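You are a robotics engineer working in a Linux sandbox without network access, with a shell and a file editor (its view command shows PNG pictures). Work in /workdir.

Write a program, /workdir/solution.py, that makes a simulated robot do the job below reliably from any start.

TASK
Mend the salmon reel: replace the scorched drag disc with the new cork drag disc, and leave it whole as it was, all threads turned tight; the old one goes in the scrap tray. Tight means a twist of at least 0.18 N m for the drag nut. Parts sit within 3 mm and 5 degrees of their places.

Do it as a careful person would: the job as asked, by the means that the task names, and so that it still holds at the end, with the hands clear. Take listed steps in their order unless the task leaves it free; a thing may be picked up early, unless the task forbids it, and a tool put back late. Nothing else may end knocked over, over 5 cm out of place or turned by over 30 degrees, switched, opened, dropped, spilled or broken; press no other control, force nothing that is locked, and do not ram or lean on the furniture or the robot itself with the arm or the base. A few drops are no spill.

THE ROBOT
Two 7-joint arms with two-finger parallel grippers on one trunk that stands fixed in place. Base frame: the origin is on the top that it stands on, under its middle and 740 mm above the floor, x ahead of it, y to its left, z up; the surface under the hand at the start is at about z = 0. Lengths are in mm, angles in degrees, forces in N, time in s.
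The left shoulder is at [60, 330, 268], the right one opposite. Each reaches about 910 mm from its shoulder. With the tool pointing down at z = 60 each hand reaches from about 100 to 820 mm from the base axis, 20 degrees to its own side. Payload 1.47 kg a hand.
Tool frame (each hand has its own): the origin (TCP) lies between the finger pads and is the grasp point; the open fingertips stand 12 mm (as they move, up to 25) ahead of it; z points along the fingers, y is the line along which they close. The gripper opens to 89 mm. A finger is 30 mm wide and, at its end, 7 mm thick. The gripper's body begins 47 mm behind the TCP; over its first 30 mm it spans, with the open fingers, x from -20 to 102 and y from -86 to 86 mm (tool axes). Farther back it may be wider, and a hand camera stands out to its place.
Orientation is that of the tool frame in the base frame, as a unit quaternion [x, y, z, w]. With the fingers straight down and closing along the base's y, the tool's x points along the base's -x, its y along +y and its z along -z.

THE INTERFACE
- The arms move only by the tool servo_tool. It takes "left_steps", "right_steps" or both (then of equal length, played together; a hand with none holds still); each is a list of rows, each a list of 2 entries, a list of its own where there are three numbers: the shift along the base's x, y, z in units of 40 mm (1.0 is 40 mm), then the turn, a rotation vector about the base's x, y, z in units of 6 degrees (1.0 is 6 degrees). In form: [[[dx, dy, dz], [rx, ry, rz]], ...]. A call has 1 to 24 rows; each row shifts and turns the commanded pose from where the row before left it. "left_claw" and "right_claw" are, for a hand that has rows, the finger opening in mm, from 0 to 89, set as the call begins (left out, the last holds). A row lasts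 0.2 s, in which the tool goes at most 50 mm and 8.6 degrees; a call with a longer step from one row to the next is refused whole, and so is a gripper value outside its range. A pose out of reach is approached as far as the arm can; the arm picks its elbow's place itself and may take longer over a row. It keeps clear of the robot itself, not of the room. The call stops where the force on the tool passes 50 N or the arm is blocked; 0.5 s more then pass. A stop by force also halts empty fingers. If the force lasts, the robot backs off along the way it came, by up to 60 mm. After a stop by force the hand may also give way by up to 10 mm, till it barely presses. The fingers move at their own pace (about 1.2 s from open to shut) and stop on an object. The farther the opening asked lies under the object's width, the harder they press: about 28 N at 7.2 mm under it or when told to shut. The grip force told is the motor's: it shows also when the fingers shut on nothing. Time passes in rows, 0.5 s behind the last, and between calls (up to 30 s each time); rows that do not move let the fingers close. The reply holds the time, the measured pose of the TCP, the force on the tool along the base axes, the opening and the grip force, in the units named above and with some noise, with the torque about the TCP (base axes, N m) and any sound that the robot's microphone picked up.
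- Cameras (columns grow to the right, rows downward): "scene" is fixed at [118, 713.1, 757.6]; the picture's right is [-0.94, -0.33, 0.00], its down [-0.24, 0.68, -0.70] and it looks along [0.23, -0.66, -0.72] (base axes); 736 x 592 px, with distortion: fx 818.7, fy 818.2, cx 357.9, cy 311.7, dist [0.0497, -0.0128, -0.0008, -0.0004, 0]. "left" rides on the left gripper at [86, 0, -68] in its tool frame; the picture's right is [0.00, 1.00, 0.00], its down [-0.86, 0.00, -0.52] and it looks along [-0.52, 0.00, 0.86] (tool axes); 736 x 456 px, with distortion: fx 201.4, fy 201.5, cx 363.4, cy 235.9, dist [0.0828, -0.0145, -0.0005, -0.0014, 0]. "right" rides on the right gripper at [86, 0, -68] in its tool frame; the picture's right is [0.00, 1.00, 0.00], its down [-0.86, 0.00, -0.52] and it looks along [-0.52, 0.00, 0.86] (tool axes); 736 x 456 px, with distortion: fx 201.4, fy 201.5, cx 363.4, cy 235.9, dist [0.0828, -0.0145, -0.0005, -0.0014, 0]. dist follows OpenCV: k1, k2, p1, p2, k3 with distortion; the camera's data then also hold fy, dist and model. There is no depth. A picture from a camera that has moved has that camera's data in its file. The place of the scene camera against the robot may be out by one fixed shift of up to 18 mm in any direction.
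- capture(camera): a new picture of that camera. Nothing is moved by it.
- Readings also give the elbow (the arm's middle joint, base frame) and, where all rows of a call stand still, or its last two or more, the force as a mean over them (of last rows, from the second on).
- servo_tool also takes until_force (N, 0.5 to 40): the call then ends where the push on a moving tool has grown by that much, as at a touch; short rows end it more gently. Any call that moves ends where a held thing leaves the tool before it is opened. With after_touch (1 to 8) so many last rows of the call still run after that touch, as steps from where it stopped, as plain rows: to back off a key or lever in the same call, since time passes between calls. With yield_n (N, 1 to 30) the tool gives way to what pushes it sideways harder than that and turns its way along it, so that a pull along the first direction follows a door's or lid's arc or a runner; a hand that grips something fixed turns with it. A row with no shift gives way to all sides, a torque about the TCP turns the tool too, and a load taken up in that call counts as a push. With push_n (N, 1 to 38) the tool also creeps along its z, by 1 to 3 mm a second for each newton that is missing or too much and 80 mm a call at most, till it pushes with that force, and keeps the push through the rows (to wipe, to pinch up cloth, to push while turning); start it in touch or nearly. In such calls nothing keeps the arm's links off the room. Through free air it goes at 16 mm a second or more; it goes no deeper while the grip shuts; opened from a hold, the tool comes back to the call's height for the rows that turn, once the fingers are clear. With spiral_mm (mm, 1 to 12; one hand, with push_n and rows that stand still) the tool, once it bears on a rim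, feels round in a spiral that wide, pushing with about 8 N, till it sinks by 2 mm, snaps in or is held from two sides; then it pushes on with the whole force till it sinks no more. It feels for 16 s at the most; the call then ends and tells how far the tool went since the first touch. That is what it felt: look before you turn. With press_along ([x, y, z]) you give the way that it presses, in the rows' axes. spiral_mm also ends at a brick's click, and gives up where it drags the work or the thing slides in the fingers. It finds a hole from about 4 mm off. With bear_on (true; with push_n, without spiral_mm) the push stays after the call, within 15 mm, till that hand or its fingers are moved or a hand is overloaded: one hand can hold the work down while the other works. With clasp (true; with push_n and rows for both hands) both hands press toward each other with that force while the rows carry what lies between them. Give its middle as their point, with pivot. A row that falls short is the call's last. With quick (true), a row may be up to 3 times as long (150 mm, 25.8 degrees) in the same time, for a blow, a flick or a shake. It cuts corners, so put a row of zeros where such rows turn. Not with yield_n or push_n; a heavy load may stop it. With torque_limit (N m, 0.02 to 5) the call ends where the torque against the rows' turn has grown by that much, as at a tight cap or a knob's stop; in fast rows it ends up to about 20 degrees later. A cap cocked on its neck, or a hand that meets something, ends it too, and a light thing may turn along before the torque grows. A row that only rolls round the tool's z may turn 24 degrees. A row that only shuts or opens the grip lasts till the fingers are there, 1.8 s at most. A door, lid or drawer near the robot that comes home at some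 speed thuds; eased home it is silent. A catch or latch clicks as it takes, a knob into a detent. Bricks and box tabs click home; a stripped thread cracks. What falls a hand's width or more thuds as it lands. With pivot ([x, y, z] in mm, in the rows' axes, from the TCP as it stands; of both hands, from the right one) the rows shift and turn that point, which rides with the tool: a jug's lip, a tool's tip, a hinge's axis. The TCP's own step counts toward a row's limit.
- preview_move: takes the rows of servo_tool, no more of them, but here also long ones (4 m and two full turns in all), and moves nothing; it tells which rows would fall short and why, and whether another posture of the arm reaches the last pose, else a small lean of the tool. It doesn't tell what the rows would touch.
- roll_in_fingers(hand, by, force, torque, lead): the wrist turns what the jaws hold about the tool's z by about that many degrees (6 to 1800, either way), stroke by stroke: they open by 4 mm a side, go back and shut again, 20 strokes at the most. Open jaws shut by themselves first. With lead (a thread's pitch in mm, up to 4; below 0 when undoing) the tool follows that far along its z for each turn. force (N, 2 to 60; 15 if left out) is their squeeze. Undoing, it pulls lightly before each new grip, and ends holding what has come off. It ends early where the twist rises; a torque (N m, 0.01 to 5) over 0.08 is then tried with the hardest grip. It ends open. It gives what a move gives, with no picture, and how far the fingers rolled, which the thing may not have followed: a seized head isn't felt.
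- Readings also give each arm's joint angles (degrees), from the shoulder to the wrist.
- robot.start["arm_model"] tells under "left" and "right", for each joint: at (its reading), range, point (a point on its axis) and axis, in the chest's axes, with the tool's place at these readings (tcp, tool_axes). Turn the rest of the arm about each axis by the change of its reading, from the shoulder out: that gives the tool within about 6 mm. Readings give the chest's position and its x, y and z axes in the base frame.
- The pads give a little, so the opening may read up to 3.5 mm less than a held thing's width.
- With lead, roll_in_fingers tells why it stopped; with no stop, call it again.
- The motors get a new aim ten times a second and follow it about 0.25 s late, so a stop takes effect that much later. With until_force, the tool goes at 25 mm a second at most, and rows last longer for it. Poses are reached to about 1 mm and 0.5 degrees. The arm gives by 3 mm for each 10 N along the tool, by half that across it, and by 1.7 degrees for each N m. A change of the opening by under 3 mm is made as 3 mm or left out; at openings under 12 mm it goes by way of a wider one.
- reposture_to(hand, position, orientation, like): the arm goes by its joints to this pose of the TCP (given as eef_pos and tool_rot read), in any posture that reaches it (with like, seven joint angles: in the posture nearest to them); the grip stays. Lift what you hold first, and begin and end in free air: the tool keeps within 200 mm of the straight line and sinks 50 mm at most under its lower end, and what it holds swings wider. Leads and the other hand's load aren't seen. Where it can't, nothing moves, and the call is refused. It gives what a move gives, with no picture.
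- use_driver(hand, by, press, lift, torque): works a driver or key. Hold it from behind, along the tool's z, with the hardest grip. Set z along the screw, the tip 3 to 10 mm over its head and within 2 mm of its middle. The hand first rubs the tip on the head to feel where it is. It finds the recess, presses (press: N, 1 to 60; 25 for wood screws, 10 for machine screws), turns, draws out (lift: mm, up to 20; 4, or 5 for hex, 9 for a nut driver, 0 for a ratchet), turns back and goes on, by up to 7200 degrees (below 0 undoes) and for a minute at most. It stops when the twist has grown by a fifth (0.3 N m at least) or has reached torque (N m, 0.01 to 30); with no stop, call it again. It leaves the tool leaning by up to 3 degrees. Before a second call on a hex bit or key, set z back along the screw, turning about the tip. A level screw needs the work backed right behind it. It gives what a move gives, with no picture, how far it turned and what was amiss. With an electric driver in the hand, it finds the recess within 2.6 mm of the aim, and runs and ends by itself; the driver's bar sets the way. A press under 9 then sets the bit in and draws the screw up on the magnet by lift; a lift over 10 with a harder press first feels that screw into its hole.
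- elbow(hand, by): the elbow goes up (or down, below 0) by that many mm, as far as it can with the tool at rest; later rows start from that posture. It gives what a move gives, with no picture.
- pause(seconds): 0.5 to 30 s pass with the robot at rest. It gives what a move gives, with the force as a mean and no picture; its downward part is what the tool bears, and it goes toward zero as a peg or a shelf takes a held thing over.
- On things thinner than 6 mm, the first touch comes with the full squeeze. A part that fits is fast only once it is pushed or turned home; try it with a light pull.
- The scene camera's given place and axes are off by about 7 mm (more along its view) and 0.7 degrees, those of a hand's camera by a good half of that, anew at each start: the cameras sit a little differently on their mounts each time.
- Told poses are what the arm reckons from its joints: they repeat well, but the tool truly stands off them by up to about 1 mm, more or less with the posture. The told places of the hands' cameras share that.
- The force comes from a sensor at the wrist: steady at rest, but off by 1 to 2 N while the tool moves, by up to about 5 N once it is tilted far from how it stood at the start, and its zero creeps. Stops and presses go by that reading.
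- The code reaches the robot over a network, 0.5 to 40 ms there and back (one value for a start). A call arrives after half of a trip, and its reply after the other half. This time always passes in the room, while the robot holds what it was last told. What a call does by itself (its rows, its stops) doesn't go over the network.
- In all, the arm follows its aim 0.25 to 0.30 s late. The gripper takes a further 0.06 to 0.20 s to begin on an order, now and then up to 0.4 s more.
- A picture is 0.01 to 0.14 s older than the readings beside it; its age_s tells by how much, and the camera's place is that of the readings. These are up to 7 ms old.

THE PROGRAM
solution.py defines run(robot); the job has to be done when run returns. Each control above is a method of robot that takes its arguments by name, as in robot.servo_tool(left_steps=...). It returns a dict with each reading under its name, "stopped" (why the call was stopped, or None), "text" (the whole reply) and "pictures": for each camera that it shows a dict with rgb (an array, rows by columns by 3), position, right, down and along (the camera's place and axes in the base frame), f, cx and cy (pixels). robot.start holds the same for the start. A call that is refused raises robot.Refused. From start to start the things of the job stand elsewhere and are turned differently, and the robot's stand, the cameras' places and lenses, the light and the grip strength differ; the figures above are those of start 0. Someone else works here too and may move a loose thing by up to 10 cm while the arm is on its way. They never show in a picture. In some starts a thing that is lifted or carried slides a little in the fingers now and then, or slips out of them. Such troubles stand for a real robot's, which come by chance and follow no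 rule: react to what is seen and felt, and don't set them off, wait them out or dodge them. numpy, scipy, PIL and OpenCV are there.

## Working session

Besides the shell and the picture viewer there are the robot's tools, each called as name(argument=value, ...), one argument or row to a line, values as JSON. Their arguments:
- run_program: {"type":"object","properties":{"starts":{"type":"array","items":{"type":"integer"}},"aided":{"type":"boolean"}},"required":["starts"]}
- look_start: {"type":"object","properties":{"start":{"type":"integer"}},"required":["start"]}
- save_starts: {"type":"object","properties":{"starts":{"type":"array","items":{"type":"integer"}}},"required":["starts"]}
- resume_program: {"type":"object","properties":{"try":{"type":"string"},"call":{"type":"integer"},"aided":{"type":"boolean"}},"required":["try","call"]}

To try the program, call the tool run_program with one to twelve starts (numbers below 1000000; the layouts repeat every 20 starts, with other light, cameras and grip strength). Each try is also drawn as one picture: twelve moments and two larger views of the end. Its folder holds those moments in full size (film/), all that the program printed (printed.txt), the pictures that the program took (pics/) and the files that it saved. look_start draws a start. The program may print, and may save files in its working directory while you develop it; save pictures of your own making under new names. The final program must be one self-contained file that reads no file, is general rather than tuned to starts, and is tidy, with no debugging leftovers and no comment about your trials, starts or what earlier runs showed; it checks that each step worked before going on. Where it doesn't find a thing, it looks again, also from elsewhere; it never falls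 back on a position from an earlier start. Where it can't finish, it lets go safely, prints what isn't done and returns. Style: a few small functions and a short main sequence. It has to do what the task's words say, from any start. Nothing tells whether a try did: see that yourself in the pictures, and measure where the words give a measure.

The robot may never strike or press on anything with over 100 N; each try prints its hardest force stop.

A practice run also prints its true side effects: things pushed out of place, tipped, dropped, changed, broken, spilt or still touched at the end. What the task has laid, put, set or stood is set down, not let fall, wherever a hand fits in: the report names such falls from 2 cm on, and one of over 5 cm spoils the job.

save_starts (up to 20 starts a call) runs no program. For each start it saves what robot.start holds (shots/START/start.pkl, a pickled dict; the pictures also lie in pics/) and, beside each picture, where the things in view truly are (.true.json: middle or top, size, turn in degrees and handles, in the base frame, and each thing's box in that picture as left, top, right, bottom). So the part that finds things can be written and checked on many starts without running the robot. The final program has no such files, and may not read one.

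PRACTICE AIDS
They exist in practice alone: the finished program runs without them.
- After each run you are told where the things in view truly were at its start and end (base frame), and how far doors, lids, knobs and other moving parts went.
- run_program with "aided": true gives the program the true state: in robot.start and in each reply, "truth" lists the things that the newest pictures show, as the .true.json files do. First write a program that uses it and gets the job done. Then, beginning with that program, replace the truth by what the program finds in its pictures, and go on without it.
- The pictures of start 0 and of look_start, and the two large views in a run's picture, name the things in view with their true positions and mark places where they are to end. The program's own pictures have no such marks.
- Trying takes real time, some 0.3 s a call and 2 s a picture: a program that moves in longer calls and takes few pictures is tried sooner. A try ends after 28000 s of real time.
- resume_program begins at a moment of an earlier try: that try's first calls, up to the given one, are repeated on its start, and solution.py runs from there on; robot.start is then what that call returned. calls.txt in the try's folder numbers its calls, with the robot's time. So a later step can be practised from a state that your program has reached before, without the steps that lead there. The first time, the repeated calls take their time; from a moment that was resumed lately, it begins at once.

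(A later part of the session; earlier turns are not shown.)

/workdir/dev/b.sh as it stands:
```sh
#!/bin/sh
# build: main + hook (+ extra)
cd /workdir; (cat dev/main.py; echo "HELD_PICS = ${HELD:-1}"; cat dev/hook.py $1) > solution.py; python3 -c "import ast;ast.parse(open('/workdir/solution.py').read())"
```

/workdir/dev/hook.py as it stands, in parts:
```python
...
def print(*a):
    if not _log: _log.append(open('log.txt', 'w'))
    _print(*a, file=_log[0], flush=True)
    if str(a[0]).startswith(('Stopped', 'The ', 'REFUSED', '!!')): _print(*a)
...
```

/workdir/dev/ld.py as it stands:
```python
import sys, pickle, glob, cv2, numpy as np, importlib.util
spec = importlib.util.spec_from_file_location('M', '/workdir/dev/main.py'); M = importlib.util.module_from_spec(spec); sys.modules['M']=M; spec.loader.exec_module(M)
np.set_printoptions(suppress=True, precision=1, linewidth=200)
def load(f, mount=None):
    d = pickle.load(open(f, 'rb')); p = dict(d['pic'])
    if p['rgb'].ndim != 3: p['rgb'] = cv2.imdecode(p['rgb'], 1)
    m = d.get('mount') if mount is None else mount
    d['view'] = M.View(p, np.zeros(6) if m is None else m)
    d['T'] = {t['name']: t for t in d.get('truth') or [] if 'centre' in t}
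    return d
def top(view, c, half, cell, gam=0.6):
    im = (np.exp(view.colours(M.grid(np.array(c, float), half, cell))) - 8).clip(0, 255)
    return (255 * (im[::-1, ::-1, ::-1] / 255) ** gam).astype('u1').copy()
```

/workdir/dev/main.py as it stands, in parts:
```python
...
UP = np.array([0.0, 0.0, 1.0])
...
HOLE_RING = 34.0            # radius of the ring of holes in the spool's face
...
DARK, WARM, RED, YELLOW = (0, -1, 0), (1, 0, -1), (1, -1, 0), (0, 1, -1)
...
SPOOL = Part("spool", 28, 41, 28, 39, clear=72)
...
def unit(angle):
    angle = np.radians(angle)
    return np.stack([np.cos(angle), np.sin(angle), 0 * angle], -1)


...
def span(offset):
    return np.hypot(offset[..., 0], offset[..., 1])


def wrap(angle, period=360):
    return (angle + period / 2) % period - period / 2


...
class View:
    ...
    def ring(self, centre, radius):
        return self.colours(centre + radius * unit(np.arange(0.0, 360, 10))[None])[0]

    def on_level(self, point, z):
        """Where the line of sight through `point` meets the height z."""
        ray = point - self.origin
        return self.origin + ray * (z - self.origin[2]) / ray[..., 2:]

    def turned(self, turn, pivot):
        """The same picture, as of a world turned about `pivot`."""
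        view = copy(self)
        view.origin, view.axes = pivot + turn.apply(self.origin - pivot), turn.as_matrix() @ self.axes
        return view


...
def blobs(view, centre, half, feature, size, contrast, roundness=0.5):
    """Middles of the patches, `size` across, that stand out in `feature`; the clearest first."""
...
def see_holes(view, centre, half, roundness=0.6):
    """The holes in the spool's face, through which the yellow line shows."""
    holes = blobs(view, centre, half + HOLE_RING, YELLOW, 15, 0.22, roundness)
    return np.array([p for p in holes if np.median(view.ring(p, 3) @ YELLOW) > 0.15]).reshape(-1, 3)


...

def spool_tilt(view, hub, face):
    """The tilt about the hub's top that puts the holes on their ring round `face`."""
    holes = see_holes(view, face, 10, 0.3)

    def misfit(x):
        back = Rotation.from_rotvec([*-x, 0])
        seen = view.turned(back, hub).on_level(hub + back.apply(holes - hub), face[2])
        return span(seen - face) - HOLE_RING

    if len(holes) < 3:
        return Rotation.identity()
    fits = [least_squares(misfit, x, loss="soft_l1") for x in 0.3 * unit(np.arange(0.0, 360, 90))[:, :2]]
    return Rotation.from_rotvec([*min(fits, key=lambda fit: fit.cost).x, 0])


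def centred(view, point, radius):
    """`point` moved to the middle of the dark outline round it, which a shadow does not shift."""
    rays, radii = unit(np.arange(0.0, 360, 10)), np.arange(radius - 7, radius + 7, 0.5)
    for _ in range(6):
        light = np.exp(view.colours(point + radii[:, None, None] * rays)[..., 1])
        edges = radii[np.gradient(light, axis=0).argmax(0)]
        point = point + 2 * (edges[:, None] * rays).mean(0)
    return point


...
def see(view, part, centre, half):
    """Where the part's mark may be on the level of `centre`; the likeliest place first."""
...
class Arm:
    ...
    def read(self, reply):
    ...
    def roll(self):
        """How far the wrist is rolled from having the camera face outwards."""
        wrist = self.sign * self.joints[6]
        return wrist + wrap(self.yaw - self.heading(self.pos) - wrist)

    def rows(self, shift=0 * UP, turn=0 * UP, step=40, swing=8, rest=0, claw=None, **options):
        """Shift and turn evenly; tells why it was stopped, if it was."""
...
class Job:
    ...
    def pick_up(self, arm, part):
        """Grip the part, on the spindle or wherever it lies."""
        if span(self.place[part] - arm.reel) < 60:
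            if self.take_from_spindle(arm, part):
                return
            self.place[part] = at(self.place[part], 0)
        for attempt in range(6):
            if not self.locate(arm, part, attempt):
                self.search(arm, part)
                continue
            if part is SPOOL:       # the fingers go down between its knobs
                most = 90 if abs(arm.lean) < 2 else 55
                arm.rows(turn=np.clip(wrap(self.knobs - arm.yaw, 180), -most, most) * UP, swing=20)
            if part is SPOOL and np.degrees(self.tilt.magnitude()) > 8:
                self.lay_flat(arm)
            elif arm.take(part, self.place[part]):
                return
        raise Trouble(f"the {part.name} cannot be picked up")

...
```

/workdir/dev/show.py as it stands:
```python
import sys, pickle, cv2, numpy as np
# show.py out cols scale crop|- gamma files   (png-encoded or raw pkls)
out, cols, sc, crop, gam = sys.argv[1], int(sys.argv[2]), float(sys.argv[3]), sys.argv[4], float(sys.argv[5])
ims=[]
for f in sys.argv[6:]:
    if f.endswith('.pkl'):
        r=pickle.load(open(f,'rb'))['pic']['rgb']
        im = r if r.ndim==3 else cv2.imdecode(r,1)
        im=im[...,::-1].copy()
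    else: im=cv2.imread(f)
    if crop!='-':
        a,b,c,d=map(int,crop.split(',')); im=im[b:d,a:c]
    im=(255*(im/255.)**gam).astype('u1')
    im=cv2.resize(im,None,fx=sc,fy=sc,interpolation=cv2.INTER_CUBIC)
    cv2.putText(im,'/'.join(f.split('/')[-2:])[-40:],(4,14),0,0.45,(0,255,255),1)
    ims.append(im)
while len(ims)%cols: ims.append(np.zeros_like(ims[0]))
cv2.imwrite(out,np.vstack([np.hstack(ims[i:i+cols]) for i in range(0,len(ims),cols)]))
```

```bash
cd /workdir; cut -c1-200 runs/046_start41/log.txt | grep -v "travel/\|out of reach\|locate/" | sed -n 1,150p | grep -n "" | sed -n 28,125p | cut -c1-190
```

```text
28: 28   701 r rise/move                          [260.   28.3 299.8] e[90.2 -0.2] f[-0.6 -0.1 -0.2] t0.01 w52.4 j[66, -14, -5, 119, -1, 74, -28] 
29: 29 PIC 
30:      TRUTH reel spool [264.   8.  47.] yaw -93.0 tilt 34
31:      TRUTH drag nut [195. -48.  12.] yaw 65.0 tilt 0
32:The drop 72 60 (array([  3.9, -92.2,  47. ]), 34)
33:   == locate ('spool', np.True_, array([272. ,   7.7,  20.2]))
34: 40   713 r pick_up                            [274.5  -1.4 139.9] e[97.1  0.2] f[ 0.  -0.4  0. ] t0.01 w70.4 j[65, -7, -8, 140, -2, 47, -39] 
35: 41   714 r pick_up/lay_flat/move              [257.7 -14.5 127. ] e[ 98.9 -10.7] f[0.2 0.  0.3] t0.01 w70.4 j[67, -18, -10, 158, -8, 25, -34] 
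36: 42   715 r lay_flat/take/move                 [260.1  -9.5 100.5] e[ 98.9 -10.6] f[-0.4 -0.1  0.3] t0.0 w43.6 j[68, -12, -11, 159, -7, 19, -35] 
37: 43   718 r lay_flat/take/feel                 [264.3  -4.7  77.5] e[ 98.9 -10.6] f[-0.4 -0.2  1. ] t0.02 w43.6 j[68, -6, -11, 158, -5, 14, -37] the force on the tool changed by as much
38: 44   719 r lay_flat/take/move                 [263.5  -5.3  79.8] e[ 98.9 -10.6] f[ 0.1 -0.3  0.3] t0.02 w43.6 j[68, -7, -11, 158, -5, 14, -36] 
39: 45   720 r take/close_on/grip                 [263.6  -5.4  80.3] e[ 98.9 -10.6] f[ 0.3 -1.3  2.6] t0.0 w26.0 j[68, -7, -11, 158, -5, 14, -36] 
40: 46   723 r pick_up/lay_flat/feel              [263.8  -5.1 129. ] e[ 98.9 -10.6] f[-0.1  0.  -1.7] t0.01 w26.0 j[67, -16, -10, 156, -6, 26, -35] 
41: 47   724 r pick_up/lay_flat/move              [262.7  -4.3 129.6] e[97.3  0.2] f[ 0.   0.  -1.9] t0.01 w26.0 j[68, -8, -10, 143, -2, 45, -38] 
42: 48   726 r carry/follow/move                  [286.4 -28.2 121.4] e[97.3  0.2] f[-0.1 -0.2 -1.5] t0.01 w26.0 j[66, -8, -13, 145, -3, 43, -42] 
43: 49   727 r carry/follow/move                  [297.6 -39.6  97.9] e[97.2  0.2] f[ 0.5 -0.5 -1.4] t0.0 w26.0 j[65, -5, -14, 147, -2, 39, -45] 
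44: 50   728 r carry/follow/move                  [308.5 -50.8  98.5] e[97.3  0.2] f[-0.2  0.  -1.4] t0.0 w26.0 j[63, -6, -15, 147, -2, 39, -47] 
45: 51   731 r lay_flat/put_down/feel             [308.3 -50.5  73.2] e[97.3  0.2] f[ 0.1  0.2 -1.5] t0.01 w26.0 j[63, -2, -15, 148, -1, 34, -48] the force on the tool changed by as much
46: 52   732 r put_down/let_go/grip               [308.6 -50.3  73.4] e[97.3  0.2] f[ 0.1  0.2 -0.2] t0.0 w37.6 j[63, -2, -15, 148, -1, 34, -48] 
47: 53   734 r pick_up/lay_flat/move              [308.3 -51.5 133.5] e[97.3  0.2] f[ 0.4 -0.3  0.5] t0.01 w37.6 j[62, -11, -14, 145, -4, 46, -46] 
48:      TRUTH reel spool [309. -46.  24.] yaw -112.0 tilt 0
49:   == locate ('spool', np.True_, array([309.7, -46. ,   0. ]))
50: 65   743 r pick_up                            [308.6 -46.  128.7] e[67.8  0.1] f[0.2 0.4 0. ] t0.0 w69.5 j[57, -9, -8, 144, -2, 45, -18] 
51: 66   744 r pick_up/take/move                  [310.3 -46.1  82.6] e[68.   0.1] f[ 0.2 -0.5  0.2] t0.01 w43.6 j[56, -2, -8, 147, 0, 36, -19] 
52: 67   748 r pick_up/take/feel                  [310.5 -46.1  51.7] e[68.   0.1] f[ 0.  -0.4  0.3] t0.0 w43.6 j[56, 3, -8, 148, 1, 30, -20] 
53: 68   748 r pick_up/take/move                  [309.6 -45.3  53.5] e[68.   0.1] f[ 0.  -0.1  0.2] t0.01 w43.6 j[56, 2, -8, 148, 1, 30, -20] 
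54: 69   750 r take/close_on/grip                 [308.9 -45.8  53.4] e[68.   0.1] f[ 0.4 -0.3 -0.3] t0.0 w27.9 j[56, 2, -8, 148, 1, 30, -20] 
55: 70   755 r feel                               [309.2 -46.1 165.7] e[68.   0.1] f[-0.5 -0.3 -1.9] t0.0 w27.9 j[60, -13, -11, 141, -3, 52, -17] 
56: 71   756 r move                               [259.4  22.9 165.3] e[89.8  0.1] f[-0.5 -0.2 -1.1] t0.01 w27.9 j[66, -8, -6, 136, -1, 52, -29] 
57: 72   757 r move                               [259.9  21.5 113.1] e[90.4  0.1] f[ 0.  -0.2 -1. ] t0.01 w27.9 j[66, -2, -5, 140, 0, 42, -30] 
58: 73   758 r let_go/grip                        [259.6  21.1 113.2] e[90.4  0.1] f[-0.5 -0.2  0.2] t0.0 w52.4 j[66, -2, -5, 140, 0, 42, -30] 
59: 74   761 r                                    [259.6  21.2 113.2] e[90.4  0.1] f[-0.3 -0.2  0.4] t0.0 w52.4 j[66, -2, -5, 140, 0, 42, -30] 
60: 75   763 r rise/move                          [259.2  20.8 300.1] e[90.4  0.1] f[-0.1 -0.2  0.1] t0.01 w52.4 j[68, -15, -6, 120, -2, 74, -28] 
61: 76 PIC 
62:      TRUTH reel spool [268.  10.  48.] yaw -89.0 tilt 34
63:The drop 78 60 (array([  7.9, -90.2,  48. ]), 34)
64:   == locate ('spool', np.True_, array([277.7,   7.9,  22.4]))
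65: 87   774 r pick_up                            [278.6   0.9 140. ] e[-111.6   -0.1] f[ 0.  -0.3  0.4] t0.02 w70.4 j[125, -17, -67, 139, -21, 50, -175] 
66: 88   776 r pick_up/lay_flat/move              [253.3 -11.2 128.1] e[-110.8   13.6] f[ 0.  -0.5  0. ] t0.02 w70.4 j[107, -25, -49, 156, -46, 35, -153] 
67: 89   777 r lay_flat/take/move                 [260.8  -5.5 102.5] e[-110.8   13.6] f[-0.2 -0.5  0.4] t0.02 w43.6 j[109, -17, -54, 155, -45, 26, -154] 
68: 90   779 r lay_flat/take/feel                 [263.2  -3.3  85.5] e[-110.8   13.5] f[-0.9 -2.   1.2] t0.05 w43.6 j[111, -12, -56, 156, -43, 21, -155] the force on the tool changed by as 
69: 91   780 r pick_up/lay_flat/move              [263.2  -2.3 145.4] e[-112.    -0.1] f[-0.2 -0.4  0. ] t0.01 w43.6 j[122, -20, -62, 141, -23, 51, -172] 
70:      TRUTH reel spool [271.   5.  46.] yaw -94.0 tilt 32
71:   == locate ('spool', np.True_, array([281.3,   1.5,  22.3]))
72:105   794 r pick_up                            [258.   -3.7 183.7] e[-103.6    0.3] f[ 0.3 -0.8  0.2] t0.0 w70.4 j[122, -28, -59, 138, -28, 60, -175] 
73:106   795 r pick_up/lay_flat/move              [255.9  -9.5 129.4] e[-102.4    8.9] f[-0.4  0.2  0.3] t-0.01 w70.4 j[117, -27, -56, 152, -49, 42, -158] 
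74:107   796 r lay_flat/take/move                 [261.6  -7.4 102.7] e[-102.5    9. ] f[-1.   0.4  0.6] t-0.01 w43.6 j[119, -20, -61, 153, -49, 34, -158] 
75:108   798 r lay_flat/take/feel                 [266.2  -5.7  86.4] e[-102.5    9. ] f[-0.7 -1.6  1.6] t0.04 w43.6 j[122, -14, -66, 153, -47, 28, -160] the force on the tool changed by as 
76:109   799 r pick_up/lay_flat/move              [265.8  -5.9 146.3] e[-103.6    0.8] f[-0.1  0.1  0.2] t0.0 w43.6 j[130, -30, -70, 141, -35, 55, -172] 
77:      TRUTH reel spool [272.   0.  45.] yaw -100.0 tilt 30
78:   == locate ('spool', False, array([265.8,  -5.9,   0. ]))
79:127   820 r new/search/look                    [ 269.9 -129.6  370.1] e[-0.1 -0.1] f[-0.1 -0.2  0.3] t0.01 w70.4 j[74, -38, -19, 125, -12, 92, 58] 
80:128 PIC new/search/look
81:133   826 r new/search/look                    [ 290.4 -300.3  370.4] e[-0.1 -0.1] f[-0.4 -0.5  0.5] t0.01 w70.4 j[34, -49, -14, 131, -11, 97, 23] 
82:134 PIC new/search/look
83:   == search ('spool', array([265.2,   8.4,   0. ]))
84:   == locate ('spool', np.True_, array([270. ,  11.8,  23.9]))
85:148   839 r pick_up                            [268.6  -3.3 140. ] e[82.3 -0.1] f[ 0.3 -0.8  0.1] t0.02 w70.4 j[42, -9, 15, 142, 3, 47, -27] 
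86:149   840 r pick_up/lay_flat/move              [277.8 -40.5 120.7] e[ 79.8 -28.1] f[-0.1 -0.3  0.1] t-0.01 w70.4 j[56, -19, -10, 161, 48, 27, -78] 
87:150   842 r lay_flat/take/move                 [275.1 -27.9  95.6] e[ 79.8 -28.1] f[-0.2 -0.3  0.2] t-0.01 w43.6 j[61, -12, -11, 159, 59, 23, -86] 
88:151   845 r lay_flat/take/feel                 [274.6 -13.1  68.6] e[ 79.8 -28.1] f[ 0.6 -1.4  1.2] t0.0 w43.6 j[64, -3, -10, 155, 72, 20, -96] 
89:152   846 r lay_flat/take/move                 [273.  -13.9  69.8] e[ 79.8 -28.1] f[-0.1 -0.4  0.3] t0.0 w43.6 j[64, -4, -10, 156, 72, 20, -96] 
90:153   847 r take/close_on/grip                 [273.1 -13.9  70.9] e[ 79.8 -28.1] f[ 0.1 -0.4  0.7] t0.01 w27.9 j[64, -4, -10, 156, 72, 20, -95] 
91:154   849 r pick_up/lay_flat/feel              [272.8 -13.9 120.5] e[ 79.9 -28. ] f[-0.2 -0.4 -1.5] t0.0 w27.9 j[59, -15, -8, 158, 51, 25, -76] 
92:155   852 r pick_up/lay_flat/move              [273.2 -13.6 121. ] e[82.3  0. ] f[ 0.1 -0.2 -1.2] t0.01 w27.9 j[46, -7, 10, 144, 2, 43, -28] 
93:156   853 r carry/follow/move                  [285.4 -27.4 113. ] e[82.3 -0.1] f[-0.1 -0.2 -1.6] t0.02 w27.9 j[45, -7, 9, 146, 2, 42, -30] 
94:157   854 r carry/follow/move                  [298.  -39.8  89.9] e[82.3 -0.1] f[-0.5 -0.4 -1.2] t0.02 w27.9 j[43, -4, 8, 147, 1, 37, -32] 
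95:158   855 r carry/follow/move                  [308.6 -49.1  90.5] e[82.3  0.3] f[-0.6 -0.4 -1.7] t0.01 w27.9 j[42, -4, 7, 147, 0, 37, -34] 
96:159   860 r lay_flat/put_down/feel             [308.1 -49.3  53.4] e[82.3  0.3] f[-0.4 -0.2 -1.3] t0.01 w27.9 j[42, 2, 7, 148, -1, 30, -33] the force on the tool changed by as much
97:160   861 r put_down/let_go/grip               [308.2 -49.3  53.4] e[82.3  0.3] f[-0.4  0.   0.5] t0.01 w39.6 j[42, 2, 7, 148, -1, 30, -33] 
98:161   862 r pick_up/lay_flat/move              [307.8 -50.2 113.8] e[82.3  0. ] f[-0.2 -0.2  0.5] t0.01 w39.6 j[42, -8, 7, 146, 2, 42, -35] 
99:      TRUTH reel spool [308. -50.  24.] yaw -97.0 tilt 0
100:   == locate ('spool', np.True_, array([308.6, -49.8,   0. ]))
101:173   872 r pick_up                            [307.4 -50.2 128.2] e[83.2  0.1] f[ 0.3 -0.4  0.6] t0.01 w70.4 j[41, -10, 8, 145, 2, 45, -36] 
102:174   873 r pick_up/take/move                  [308.6 -48.9  83. ] e[83.2  0.2] f[-0.4 -0.3 -0.3] t0.02 w43.6 j[41, -3, 8, 147, 1, 36, -35] 
103:175   876 r pick_up/take/feel                  [309.1 -50.9  50.8] e[83.2  0.1] f[-0.9 -0.9  1.9] t0.01 w43.6 j[40, 2, 8, 148, -1, 29, -34] 
104:176   877 r pick_up/take/move                  [307.7 -49.2  52.8] e[83.2  0.1] f[-0.2 -0.6  0.3] t0.02 w43.6 j[40, 2, 8, 148, -1, 30, -34] 
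105:177   878 r take/close_on/grip                 [307.7 -49.2  52.9] e[83.2  0.1] f[ 0.2 -0.9  0.3] t0.0 w27.9 j[40, 2, 8, 148, -1, 30, -34] 
106:178   883 r feel                               [308.1 -49.3 164.5] e[83.2  0.1] f[ 0.  -0.6 -1.6] t0.01 w27.9 j[40, -14, 8, 142, 2, 52, -37] 
107:179   884 r move                               [258.7  32.3 165.1] e[90.   0.3] f[ 0.  -0.6 -1.7] t0.02 w27.9 j[46, -6, 16, 134, 2, 52, -30] 
108:180   885 r move                               [259.8  31.6 138.3] e[89.8  0.2] f[-0.2 -0.2 -1.3] t0.02 w27.9 j[45, -4, 16, 137, 1, 47, -30] 
109:181   886 r let_go/grip                        [259.8  31.5 138.1] e[89.8  0.2] f[ 0.  -0.3  0.2] t0.01 w52.4 j[45, -3, 16, 137, 1, 47, -30] 
110:182   889 r                                    [259.8  31.5 138.2] e[89.8  0.2] f[-0.2 -0.5  0.2] t0.01 w52.4 j[45, -3, 16, 137, 1, 47, -30] 
111:183   891 r rise/move                          [259.9  29.9 300.3] e[89.8  0.2] f[ 0.2 -0.6  0.3] t0.01 w52.4 j[44, -13, 15, 118, 4, 75, -32] 
112:184 PIC 
113:      TRUTH reel spool [293. -92.  23.] yaw 107.0 tilt 159
114:The drop 69 85 (array([  32.9, -192.2,   23. ]), 159)
115:   == locate ('spool', False, array([293., -92.,   0.]))
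116:193   902 r new/search/look                    [ 269.9 -130.2  369.5] e[ 0.2 -0.1] f[ 0.1 -0.4  0.3] t0.02 w70.4 j[22, -37, 14, 125, 8, 91, 33] 
117:194 PIC new/search/look
118:198   907 r new/search/look                    [ 289.8 -299.9  369.6] e[-0.1  0.2] f[ 0.2 -0.5  0.3] t0.01 w70.4 j[17, -47, -5, 131, -4, 96, 14] 
119:199 PIC new/search/look
120:204   914 r new/search/look                    [249.4 -19.8 370.2] e[-0.1 -0.3] f[-0.2 -0.3  0.5] t0.02 w70.4 j[42, -23, 13, 115, 5, 87, 54] 
121:205 PIC new/search/look
122:211   923 r new/search/look                    [ 330.1 -451.   369.8] e[0.  0.1] f[-0.3 -0.7  0.6] t0.01 w70.4 j[5, -37, -19, 124, -11, 92, -11] 
123:212 PIC new/search/look
124:216   928 r new/search/look                    [ 250.2 -220.7  370.4] e[ 0.2 -0.2] f[ 0.1 -0.9  0.6] t0.01 w70.4 j[10, -51, 10, 132, 8, 98, 18] 
125:217 PIC new/search/look
```

```bash
cd /workdir; python3 dev/t14.py 'runs/046*/*r_locate.pkl'; ls runs/046_start41/*locate.pkl | tr '\n' ' '; python3 dev/show.py a.png 2 2 180,40,560,300 0.8 runs/046_start41/039_r_locate.pkl runs/046_start41/086_r_locate.pkl runs/046_start41/104_r_locate.pkl runs/046_start41/147_r_locate.pkl
```

```text
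046_start41/012_r_locate.pkl 1 1 lvl 0 gap 0.7 err [ 2.3 -1.3 -3.5] tilt 4.0 5 (0.6, 0.1)
046_start41/034_r_locate.pkl 1 1 lvl 19 gap 0.7 err [ 4.7 -5.1 -4. ] tilt 14.2 34 None
046_start41/059_r_locate.pkl 1 1 lvl 0 gap 0.7 err [ 0.6  0.2 -0.5] tilt 0.6 0 (0.2, 0.1)
046_start41/081_r_locate.pkl 1 1 lvl 21 gap 0.6 err [ 4.7 -5.9 -2.9] tilt 15.5 34 None
runs/046_start41/116_r_locate.pkl MISS 1 30
046_start41/141_r_locate.pkl 1 1 lvl 19 gap 0.4 err [-0.4  0.5 -0.6] tilt 29.0 30 (2.0, 0.9)
046_start41/167_r_locate.pkl 1 1 lvl 0 gap 1.1 err [ 0.4  0.4 -0.5] tilt 0.6 0 (0.1, 0.1)
runs/046_start41/012_r_locate.pkl runs/046_start41/017_r_locate.pkl runs/046_start41/034_r_locate.pkl runs/046_start41/039_r_locate.pkl runs/046_start41/059_r_locate.pkl runs/046_start41/064_r_locate.pkl runs/046_start41/081_r_locate.pkl runs/046_start41/086_r_locate.pkl runs/046_start41/098_r_locate.pkl runs/046_start41/104_r_locate.pkl runs/046_start41/116_r_locate.pkl runs/046_start41/123_r_locate.pkl runs/046_start41/141_r_locate.pkl runs/046_start41/147_r_locate.pkl runs/046_start41/167_r_locate.pkl runs/046_start41/172_r_locate.pkl runs/046_start41/189_r_locate.pkl 
```

View /workdir/a.png

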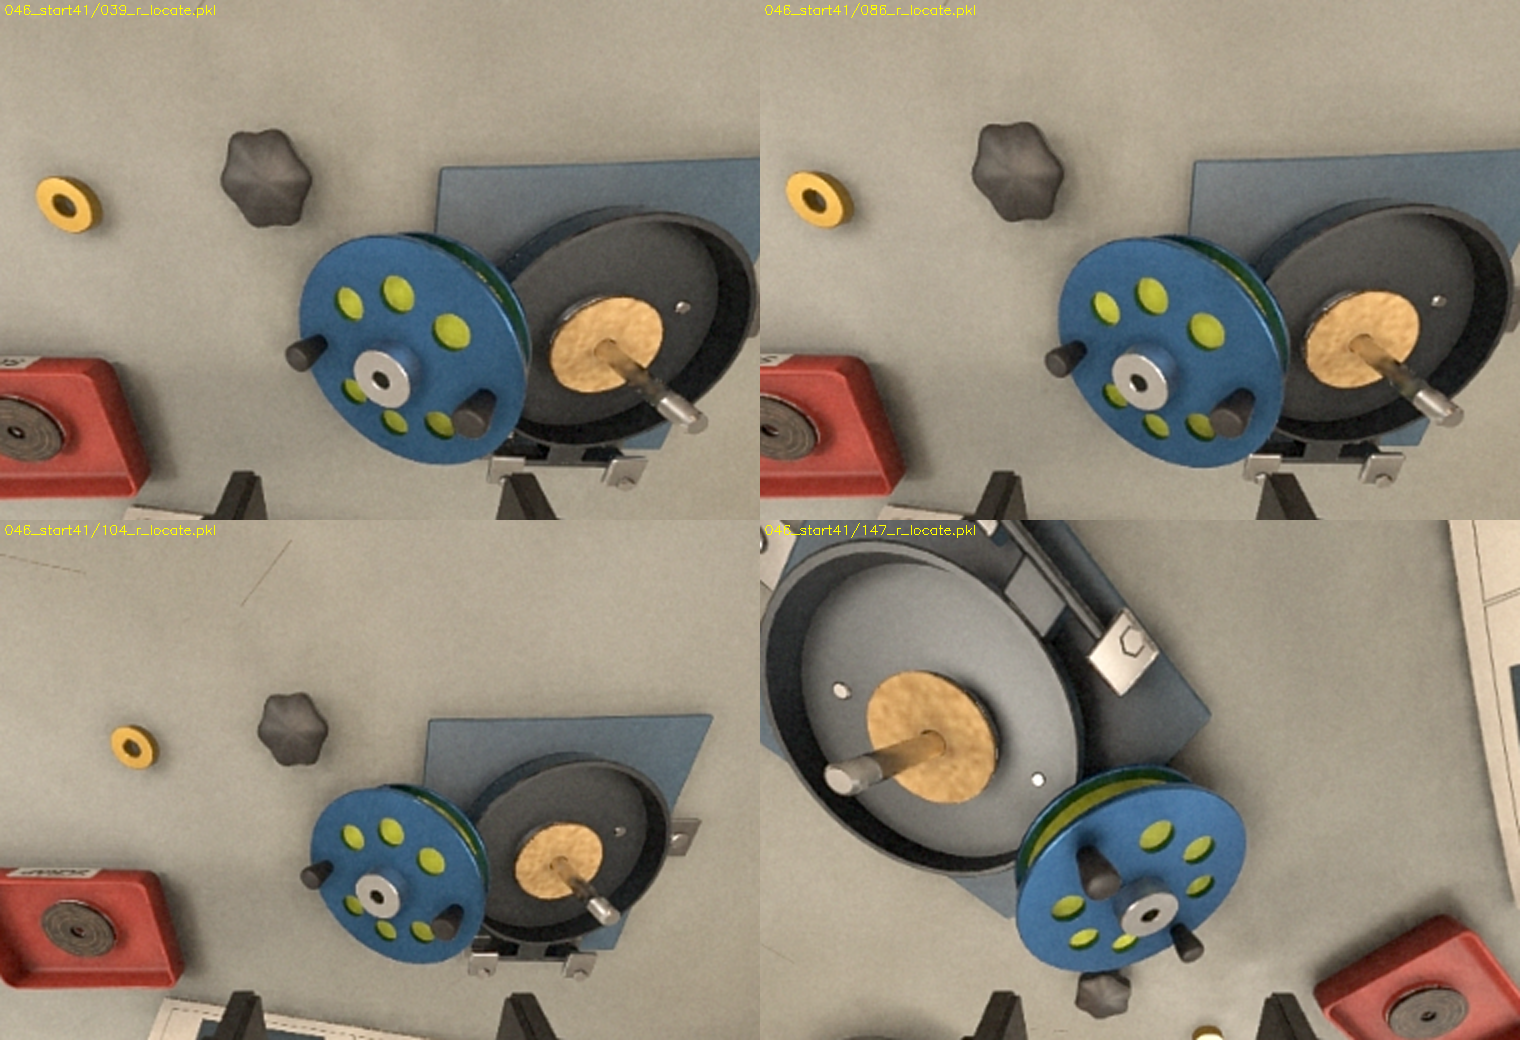

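```bash
cd /workdir; python3 - <<'E'
s=open('dev/main.py').read()
def rep(a,b,n=1):
    global s
    assert s.count(a)==n,(a,s.count(a))
    s=s.replace(a,b)
a=s.index('def spool_tilt'); b=s.index('def centred')
s=s[:a]+'''def spool_tilt(view, hub, face):
    """The tilt about the hub's top that puts most holes on their ring round `face`."""
    def levelled(x):
        return view.turned(Rotation.from_rotvec([*-x, 0]), hub)

    def misfit(x, rays):
        level = levelled(x)
        return span(level.on_level(level.origin + rays @ level.axes.T, face[2]) - face) - HOLE_RING

    fits = []
    for guess in 0.35 * unit(np.arange(0.0, 360, 60))[:, :2]:
        level = levelled(guess)
        rays = (see_holes(level, face, 10, 0.3) - level.origin) @ level.axes
        if len(rays) >= 3:
            fit = least_squares(misfit, guess, loss="soft_l1", args=(rays,))
            fits.append((np.exp(-fit.fun**2 / 4).sum(), *fit.x, 0))
    return Rotation.from_rotvec(max(fits, default=[0] * 4)[1:])


'''+s[b:]
rep('''            if part is SPOOL:       # the fingers go down between its knobs
                most = 90 if abs(arm.lean) < 2 else 55
                arm.rows(turn=np.clip(wrap(self.knobs - arm.yaw, 180), -most, most) * UP, swing=20)
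''','''            if part is SPOOL:       # the fingers go down between its knobs
                turn = wrap(self.knobs - arm.yaw, 180)
                if abs(arm.lean) > 2:
                    turn = np.clip(turn, -55, 55)
                elif abs(arm.roll() + turn) > 150:
                    turn -= 180 * np.sign(arm.roll())
                arm.rows(turn=turn * UP, swing=20)
''')
open('dev/main.py','w').write(s)
E
time python3 dev/t14.py 'runs/04[126]*/*r_locate.pkl' 'runs/039*/*r_locate.pkl'; python3 - <<'E'
import sys; sys.path.insert(0,'/workdir/dev')
from ld import *
from M import *
for f in '098','104','116','123':
    d=load(f'runs/046_start41/{f}_r_locate.pkl'); v=d['view']; print(f,d['pos'],v.origin)
    for z in 39,60,94:
        c=np.array([270,-12,z*1.])
        print(z,[(p.round(),round(np.percentile(v.ring(p,10)@WARM,25),2),round(np.median(v.ring(p,24)@WARM),2)) for p in blobs(v,c,30,DARK,9,0.22,0.3)], see(v,SPOOL,c,30))
E
```

```text
041_start41/012_r_locate.pkl 1 1 lvl 0 gap 0.6 err [ 2.2 -1.9 -3.5] tilt 2.5 4 (0.7, 0.2)
041_start41/034_r_locate.pkl 1 1 lvl 0 gap 0.6 err [ 2.8 -0.1 -4.4] tilt 5.1 5 (0.3, 0.3)
042_start41/012_r_locate.pkl 1 1 lvl 0 gap 0.8 err [ 2.2 -1.8 -3.5] tilt 2.9 4 (0.5, 0.3)
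042_start41/034_r_locate.pkl 1 1 lvl 0 gap 0.4 err [ 2.5 -2.1 -4.5] tilt 4.0 5 (0.1, 0.1)
042_start41/117_r_locate.pkl 1 1 lvl 21 gap 0.3 err [-0.7  0.5 -1.1] tilt 38.6 39 (4.6, 0.2)
042_start41/180_r_locate.pkl 1 1 lvl 21 gap 0.1 err [-0.1  0.5 -1.2] tilt 38.0 39 (4.4, 0.1)
046_start41/012_r_locate.pkl 1 1 lvl 0 gap 0.7 err [ 2.2 -1.4 -3.5] tilt 3.7 5 (0.5, 0.2)
046_start41/034_r_locate.pkl 1 1 lvl 19 gap 0.7 err [ 1.2 -0.3 -2.2] tilt 31.5 34 (2.5, 0.2)
046_start41/059_r_locate.pkl 1 1 lvl 0 gap 0.7 err [ 0.6  0.3 -0.5] tilt 0.5 0 (0.2, 0.1)
046_start41/081_r_locate.pkl 1 1 lvl 21 gap 0.6 err [-0.1  0.  -0.8] tilt 34.1 34 (1.4, 1.1)
runs/046_start41/116_r_locate.pkl MISS 1 30
046_start41/141_r_locate.pkl 1 1 lvl 19 gap 0.4 err [ 0.1  0.8 -0.4] tilt 30.1 30 (3.0, 1.6)
046_start41/167_r_locate.pkl 1 1 lvl 0 gap 1.1 err [ 0.4  0.4 -0.5] tilt 0.5 0 (0.1, 0.2)
039_start24/307_r_locate.pkl 1 1 lvl 0 gap 0.7 err [-0.6 -0.1 -0.5] tilt 0.9 0 (0.2, 0.3)
039_start41/300_r_locate.pkl 1 1 lvl 0 gap 0.9 err [-0.  -0.4 -0.5] tilt 0.6 0 (-0.2, 0.2)
039_start43/300_r_locate.pkl 1 1 lvl 0 gap 0.6 err [-0.2 -0.2 -0.5] tilt 0.5 0 (1.0, 0.1)
039_start44/313_r_locate.pkl 1 1 lvl 0 gap 1.1 err [-1.3 -0.1 -0.5] tilt 1.2 0 (-0.5, 0.1)
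039_start45/311_r_locate.pkl 1 1 lvl 0 gap 0.9 err [-0.3 -0.1 -0.5] tilt 0.9 0 (-0.1, 0.2)
039_start45/328_r_locate.pkl 1 1 lvl 0 gap 1.8 err [-0.7 -0.2 -0.5] tilt 1.0 0 (0.6, 0.3)
039_start48/348_r_locate.pkl 1 1 lvl 0 gap 0.3 err [-0.4  0.3 -0.5] tilt 0.5 0 (0.1, 0.2)
039_start50/308_r_locate.pkl 1 1 lvl 0 gap 0.1 err [ 0.2  0.2 -0.5] tilt 0.7 0 (0.1, 0.1)
039_start52/303_r_locate.pkl 1 1 lvl 0 gap 0.7 err [-0.2  1.2 -0.5] tilt 1.1 0 (0.1, 0.2)
039_start52/343_r_locate.pkl 1 1 lvl 10 gap 0.3 err [-0.1 -1.6 -2.7] tilt 18.1 17 (-0.9, 0.3)
039_start52/366_r_locate.pkl 1 1 lvl 11 gap 0.3 err [ 0.2 -1.  -1.8] tilt 17.8 17 (-0.8, 0.2)
039_start52/387_r_locate.pkl 1 1 lvl 12 gap 0.1 err [ 0.2 -0.6 -0.7] tilt 18.0 17 (-0.9, 0.1)
039_start52/409_r_locate.pkl 1 1 lvl 11 gap 0.2 err [ 0.2 -1.1 -1.7] tilt 18.0 17 (-0.8, 0.1)
039_start52/432_r_locate.pkl 1 1 lvl 10 gap 0.1 err [ 0.3 -1.5 -2.7] tilt 18.3 17 (-0.8, 0.3)
039_start55/296_r_locate.pkl 1 1 lvl 0 gap 1.1 err [-0.8  0.2 -0.5] tilt 0.7 0 (0.3, 0.2)
039_start57/312_r_locate.pkl 1 1 lvl 0 gap 0.5 err [ 0.5 -0.3 -0.5] tilt 1.1 0 (-0.2, 0.2)
039_start59/297_r_locate.pkl 1 1 lvl 0 gap 0.1 err [-0.4 -0.3 -0.5] tilt 0.6 0 (-0.4, 0.1)
098 [263.7  -2.7 238.6] [168.3  -4.8 308.5]
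39 [(array([281.,  -2.,  39.]), np.float64(-0.09), np.float64(-1.04)), (array([244.,  -6.,  39.]), np.float64(-1.03), np.float64(-1.03)), (array([281.,  15.,  39.]), np.float64(-1.05), np.float64(-0.33))] [array([281. ,  -2.4,  39. ])]
60 [(array([272.,  -3.,  60.]), np.float64(-0.11), np.float64(-1.05)), (array([285.,  -8.,  60.]), np.float64(-0.6), np.float64(-0.67))] [array([272.2,  -2.7,  60. ])]
94 [(array([258.,  -3.,  94.]), np.float64(-0.23), np.float64(-1.0))] [array([258. ,  -2.9,  94. ])]
104 [257.9  -3.4 184.7] [162.7  -6.9 254.4]
39 [(array([284.,  -2.,  39.]), np.float64(-0.07), np.float64(-1.02)), (array([244.,  -5.,  39.]), np.float64(-1.02), np.float64(-1.04))] [array([284.1,  -2.3,  39. ])]
60 [(array([272.,  -3.,  60.]), np.float64(-0.09), np.float64(-1.01))] [array([272.2,  -2.8,  60. ])]
94 [] []
116 [265.9  -5.6 239.3] [ 268.9 -100.3  309.4]
39 [(array([273.,  -0.,  39.]), np.float64(-0.04), np.float64(-1.04))] [array([273.2,  -0. ,  39. ])]
60 [(array([273.,  -8.,  60.]), np.float64(-0.05), np.float64(-1.02))] [array([272.9,  -7.8,  60. ])]
94 [(array([272., -20.,  94.]), np.float64(-0.09), np.float64(-0.68)), (array([269., -48.,  94.]), np.float64(-1.07), np.float64(-0.06)), (array([286., -48.,  94.]), np.float64(-1.06), np.float64(-0.05))] [array([272.3, -20.4,  94. ])]
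123 [273.5  -0.1 140.3] [338.4  70.1 210.1]
39 [] []
60 [] []
94 [(array([267., -45.,  94.]), np.float64(-0.01), np.float64(-0.0))] []
real	0m5.149s
user	0m5.229s
sys	0m0.338s
```

```bash
cd /workdir; HELD=0 dev/b.sh
```

```text
(no output)
```

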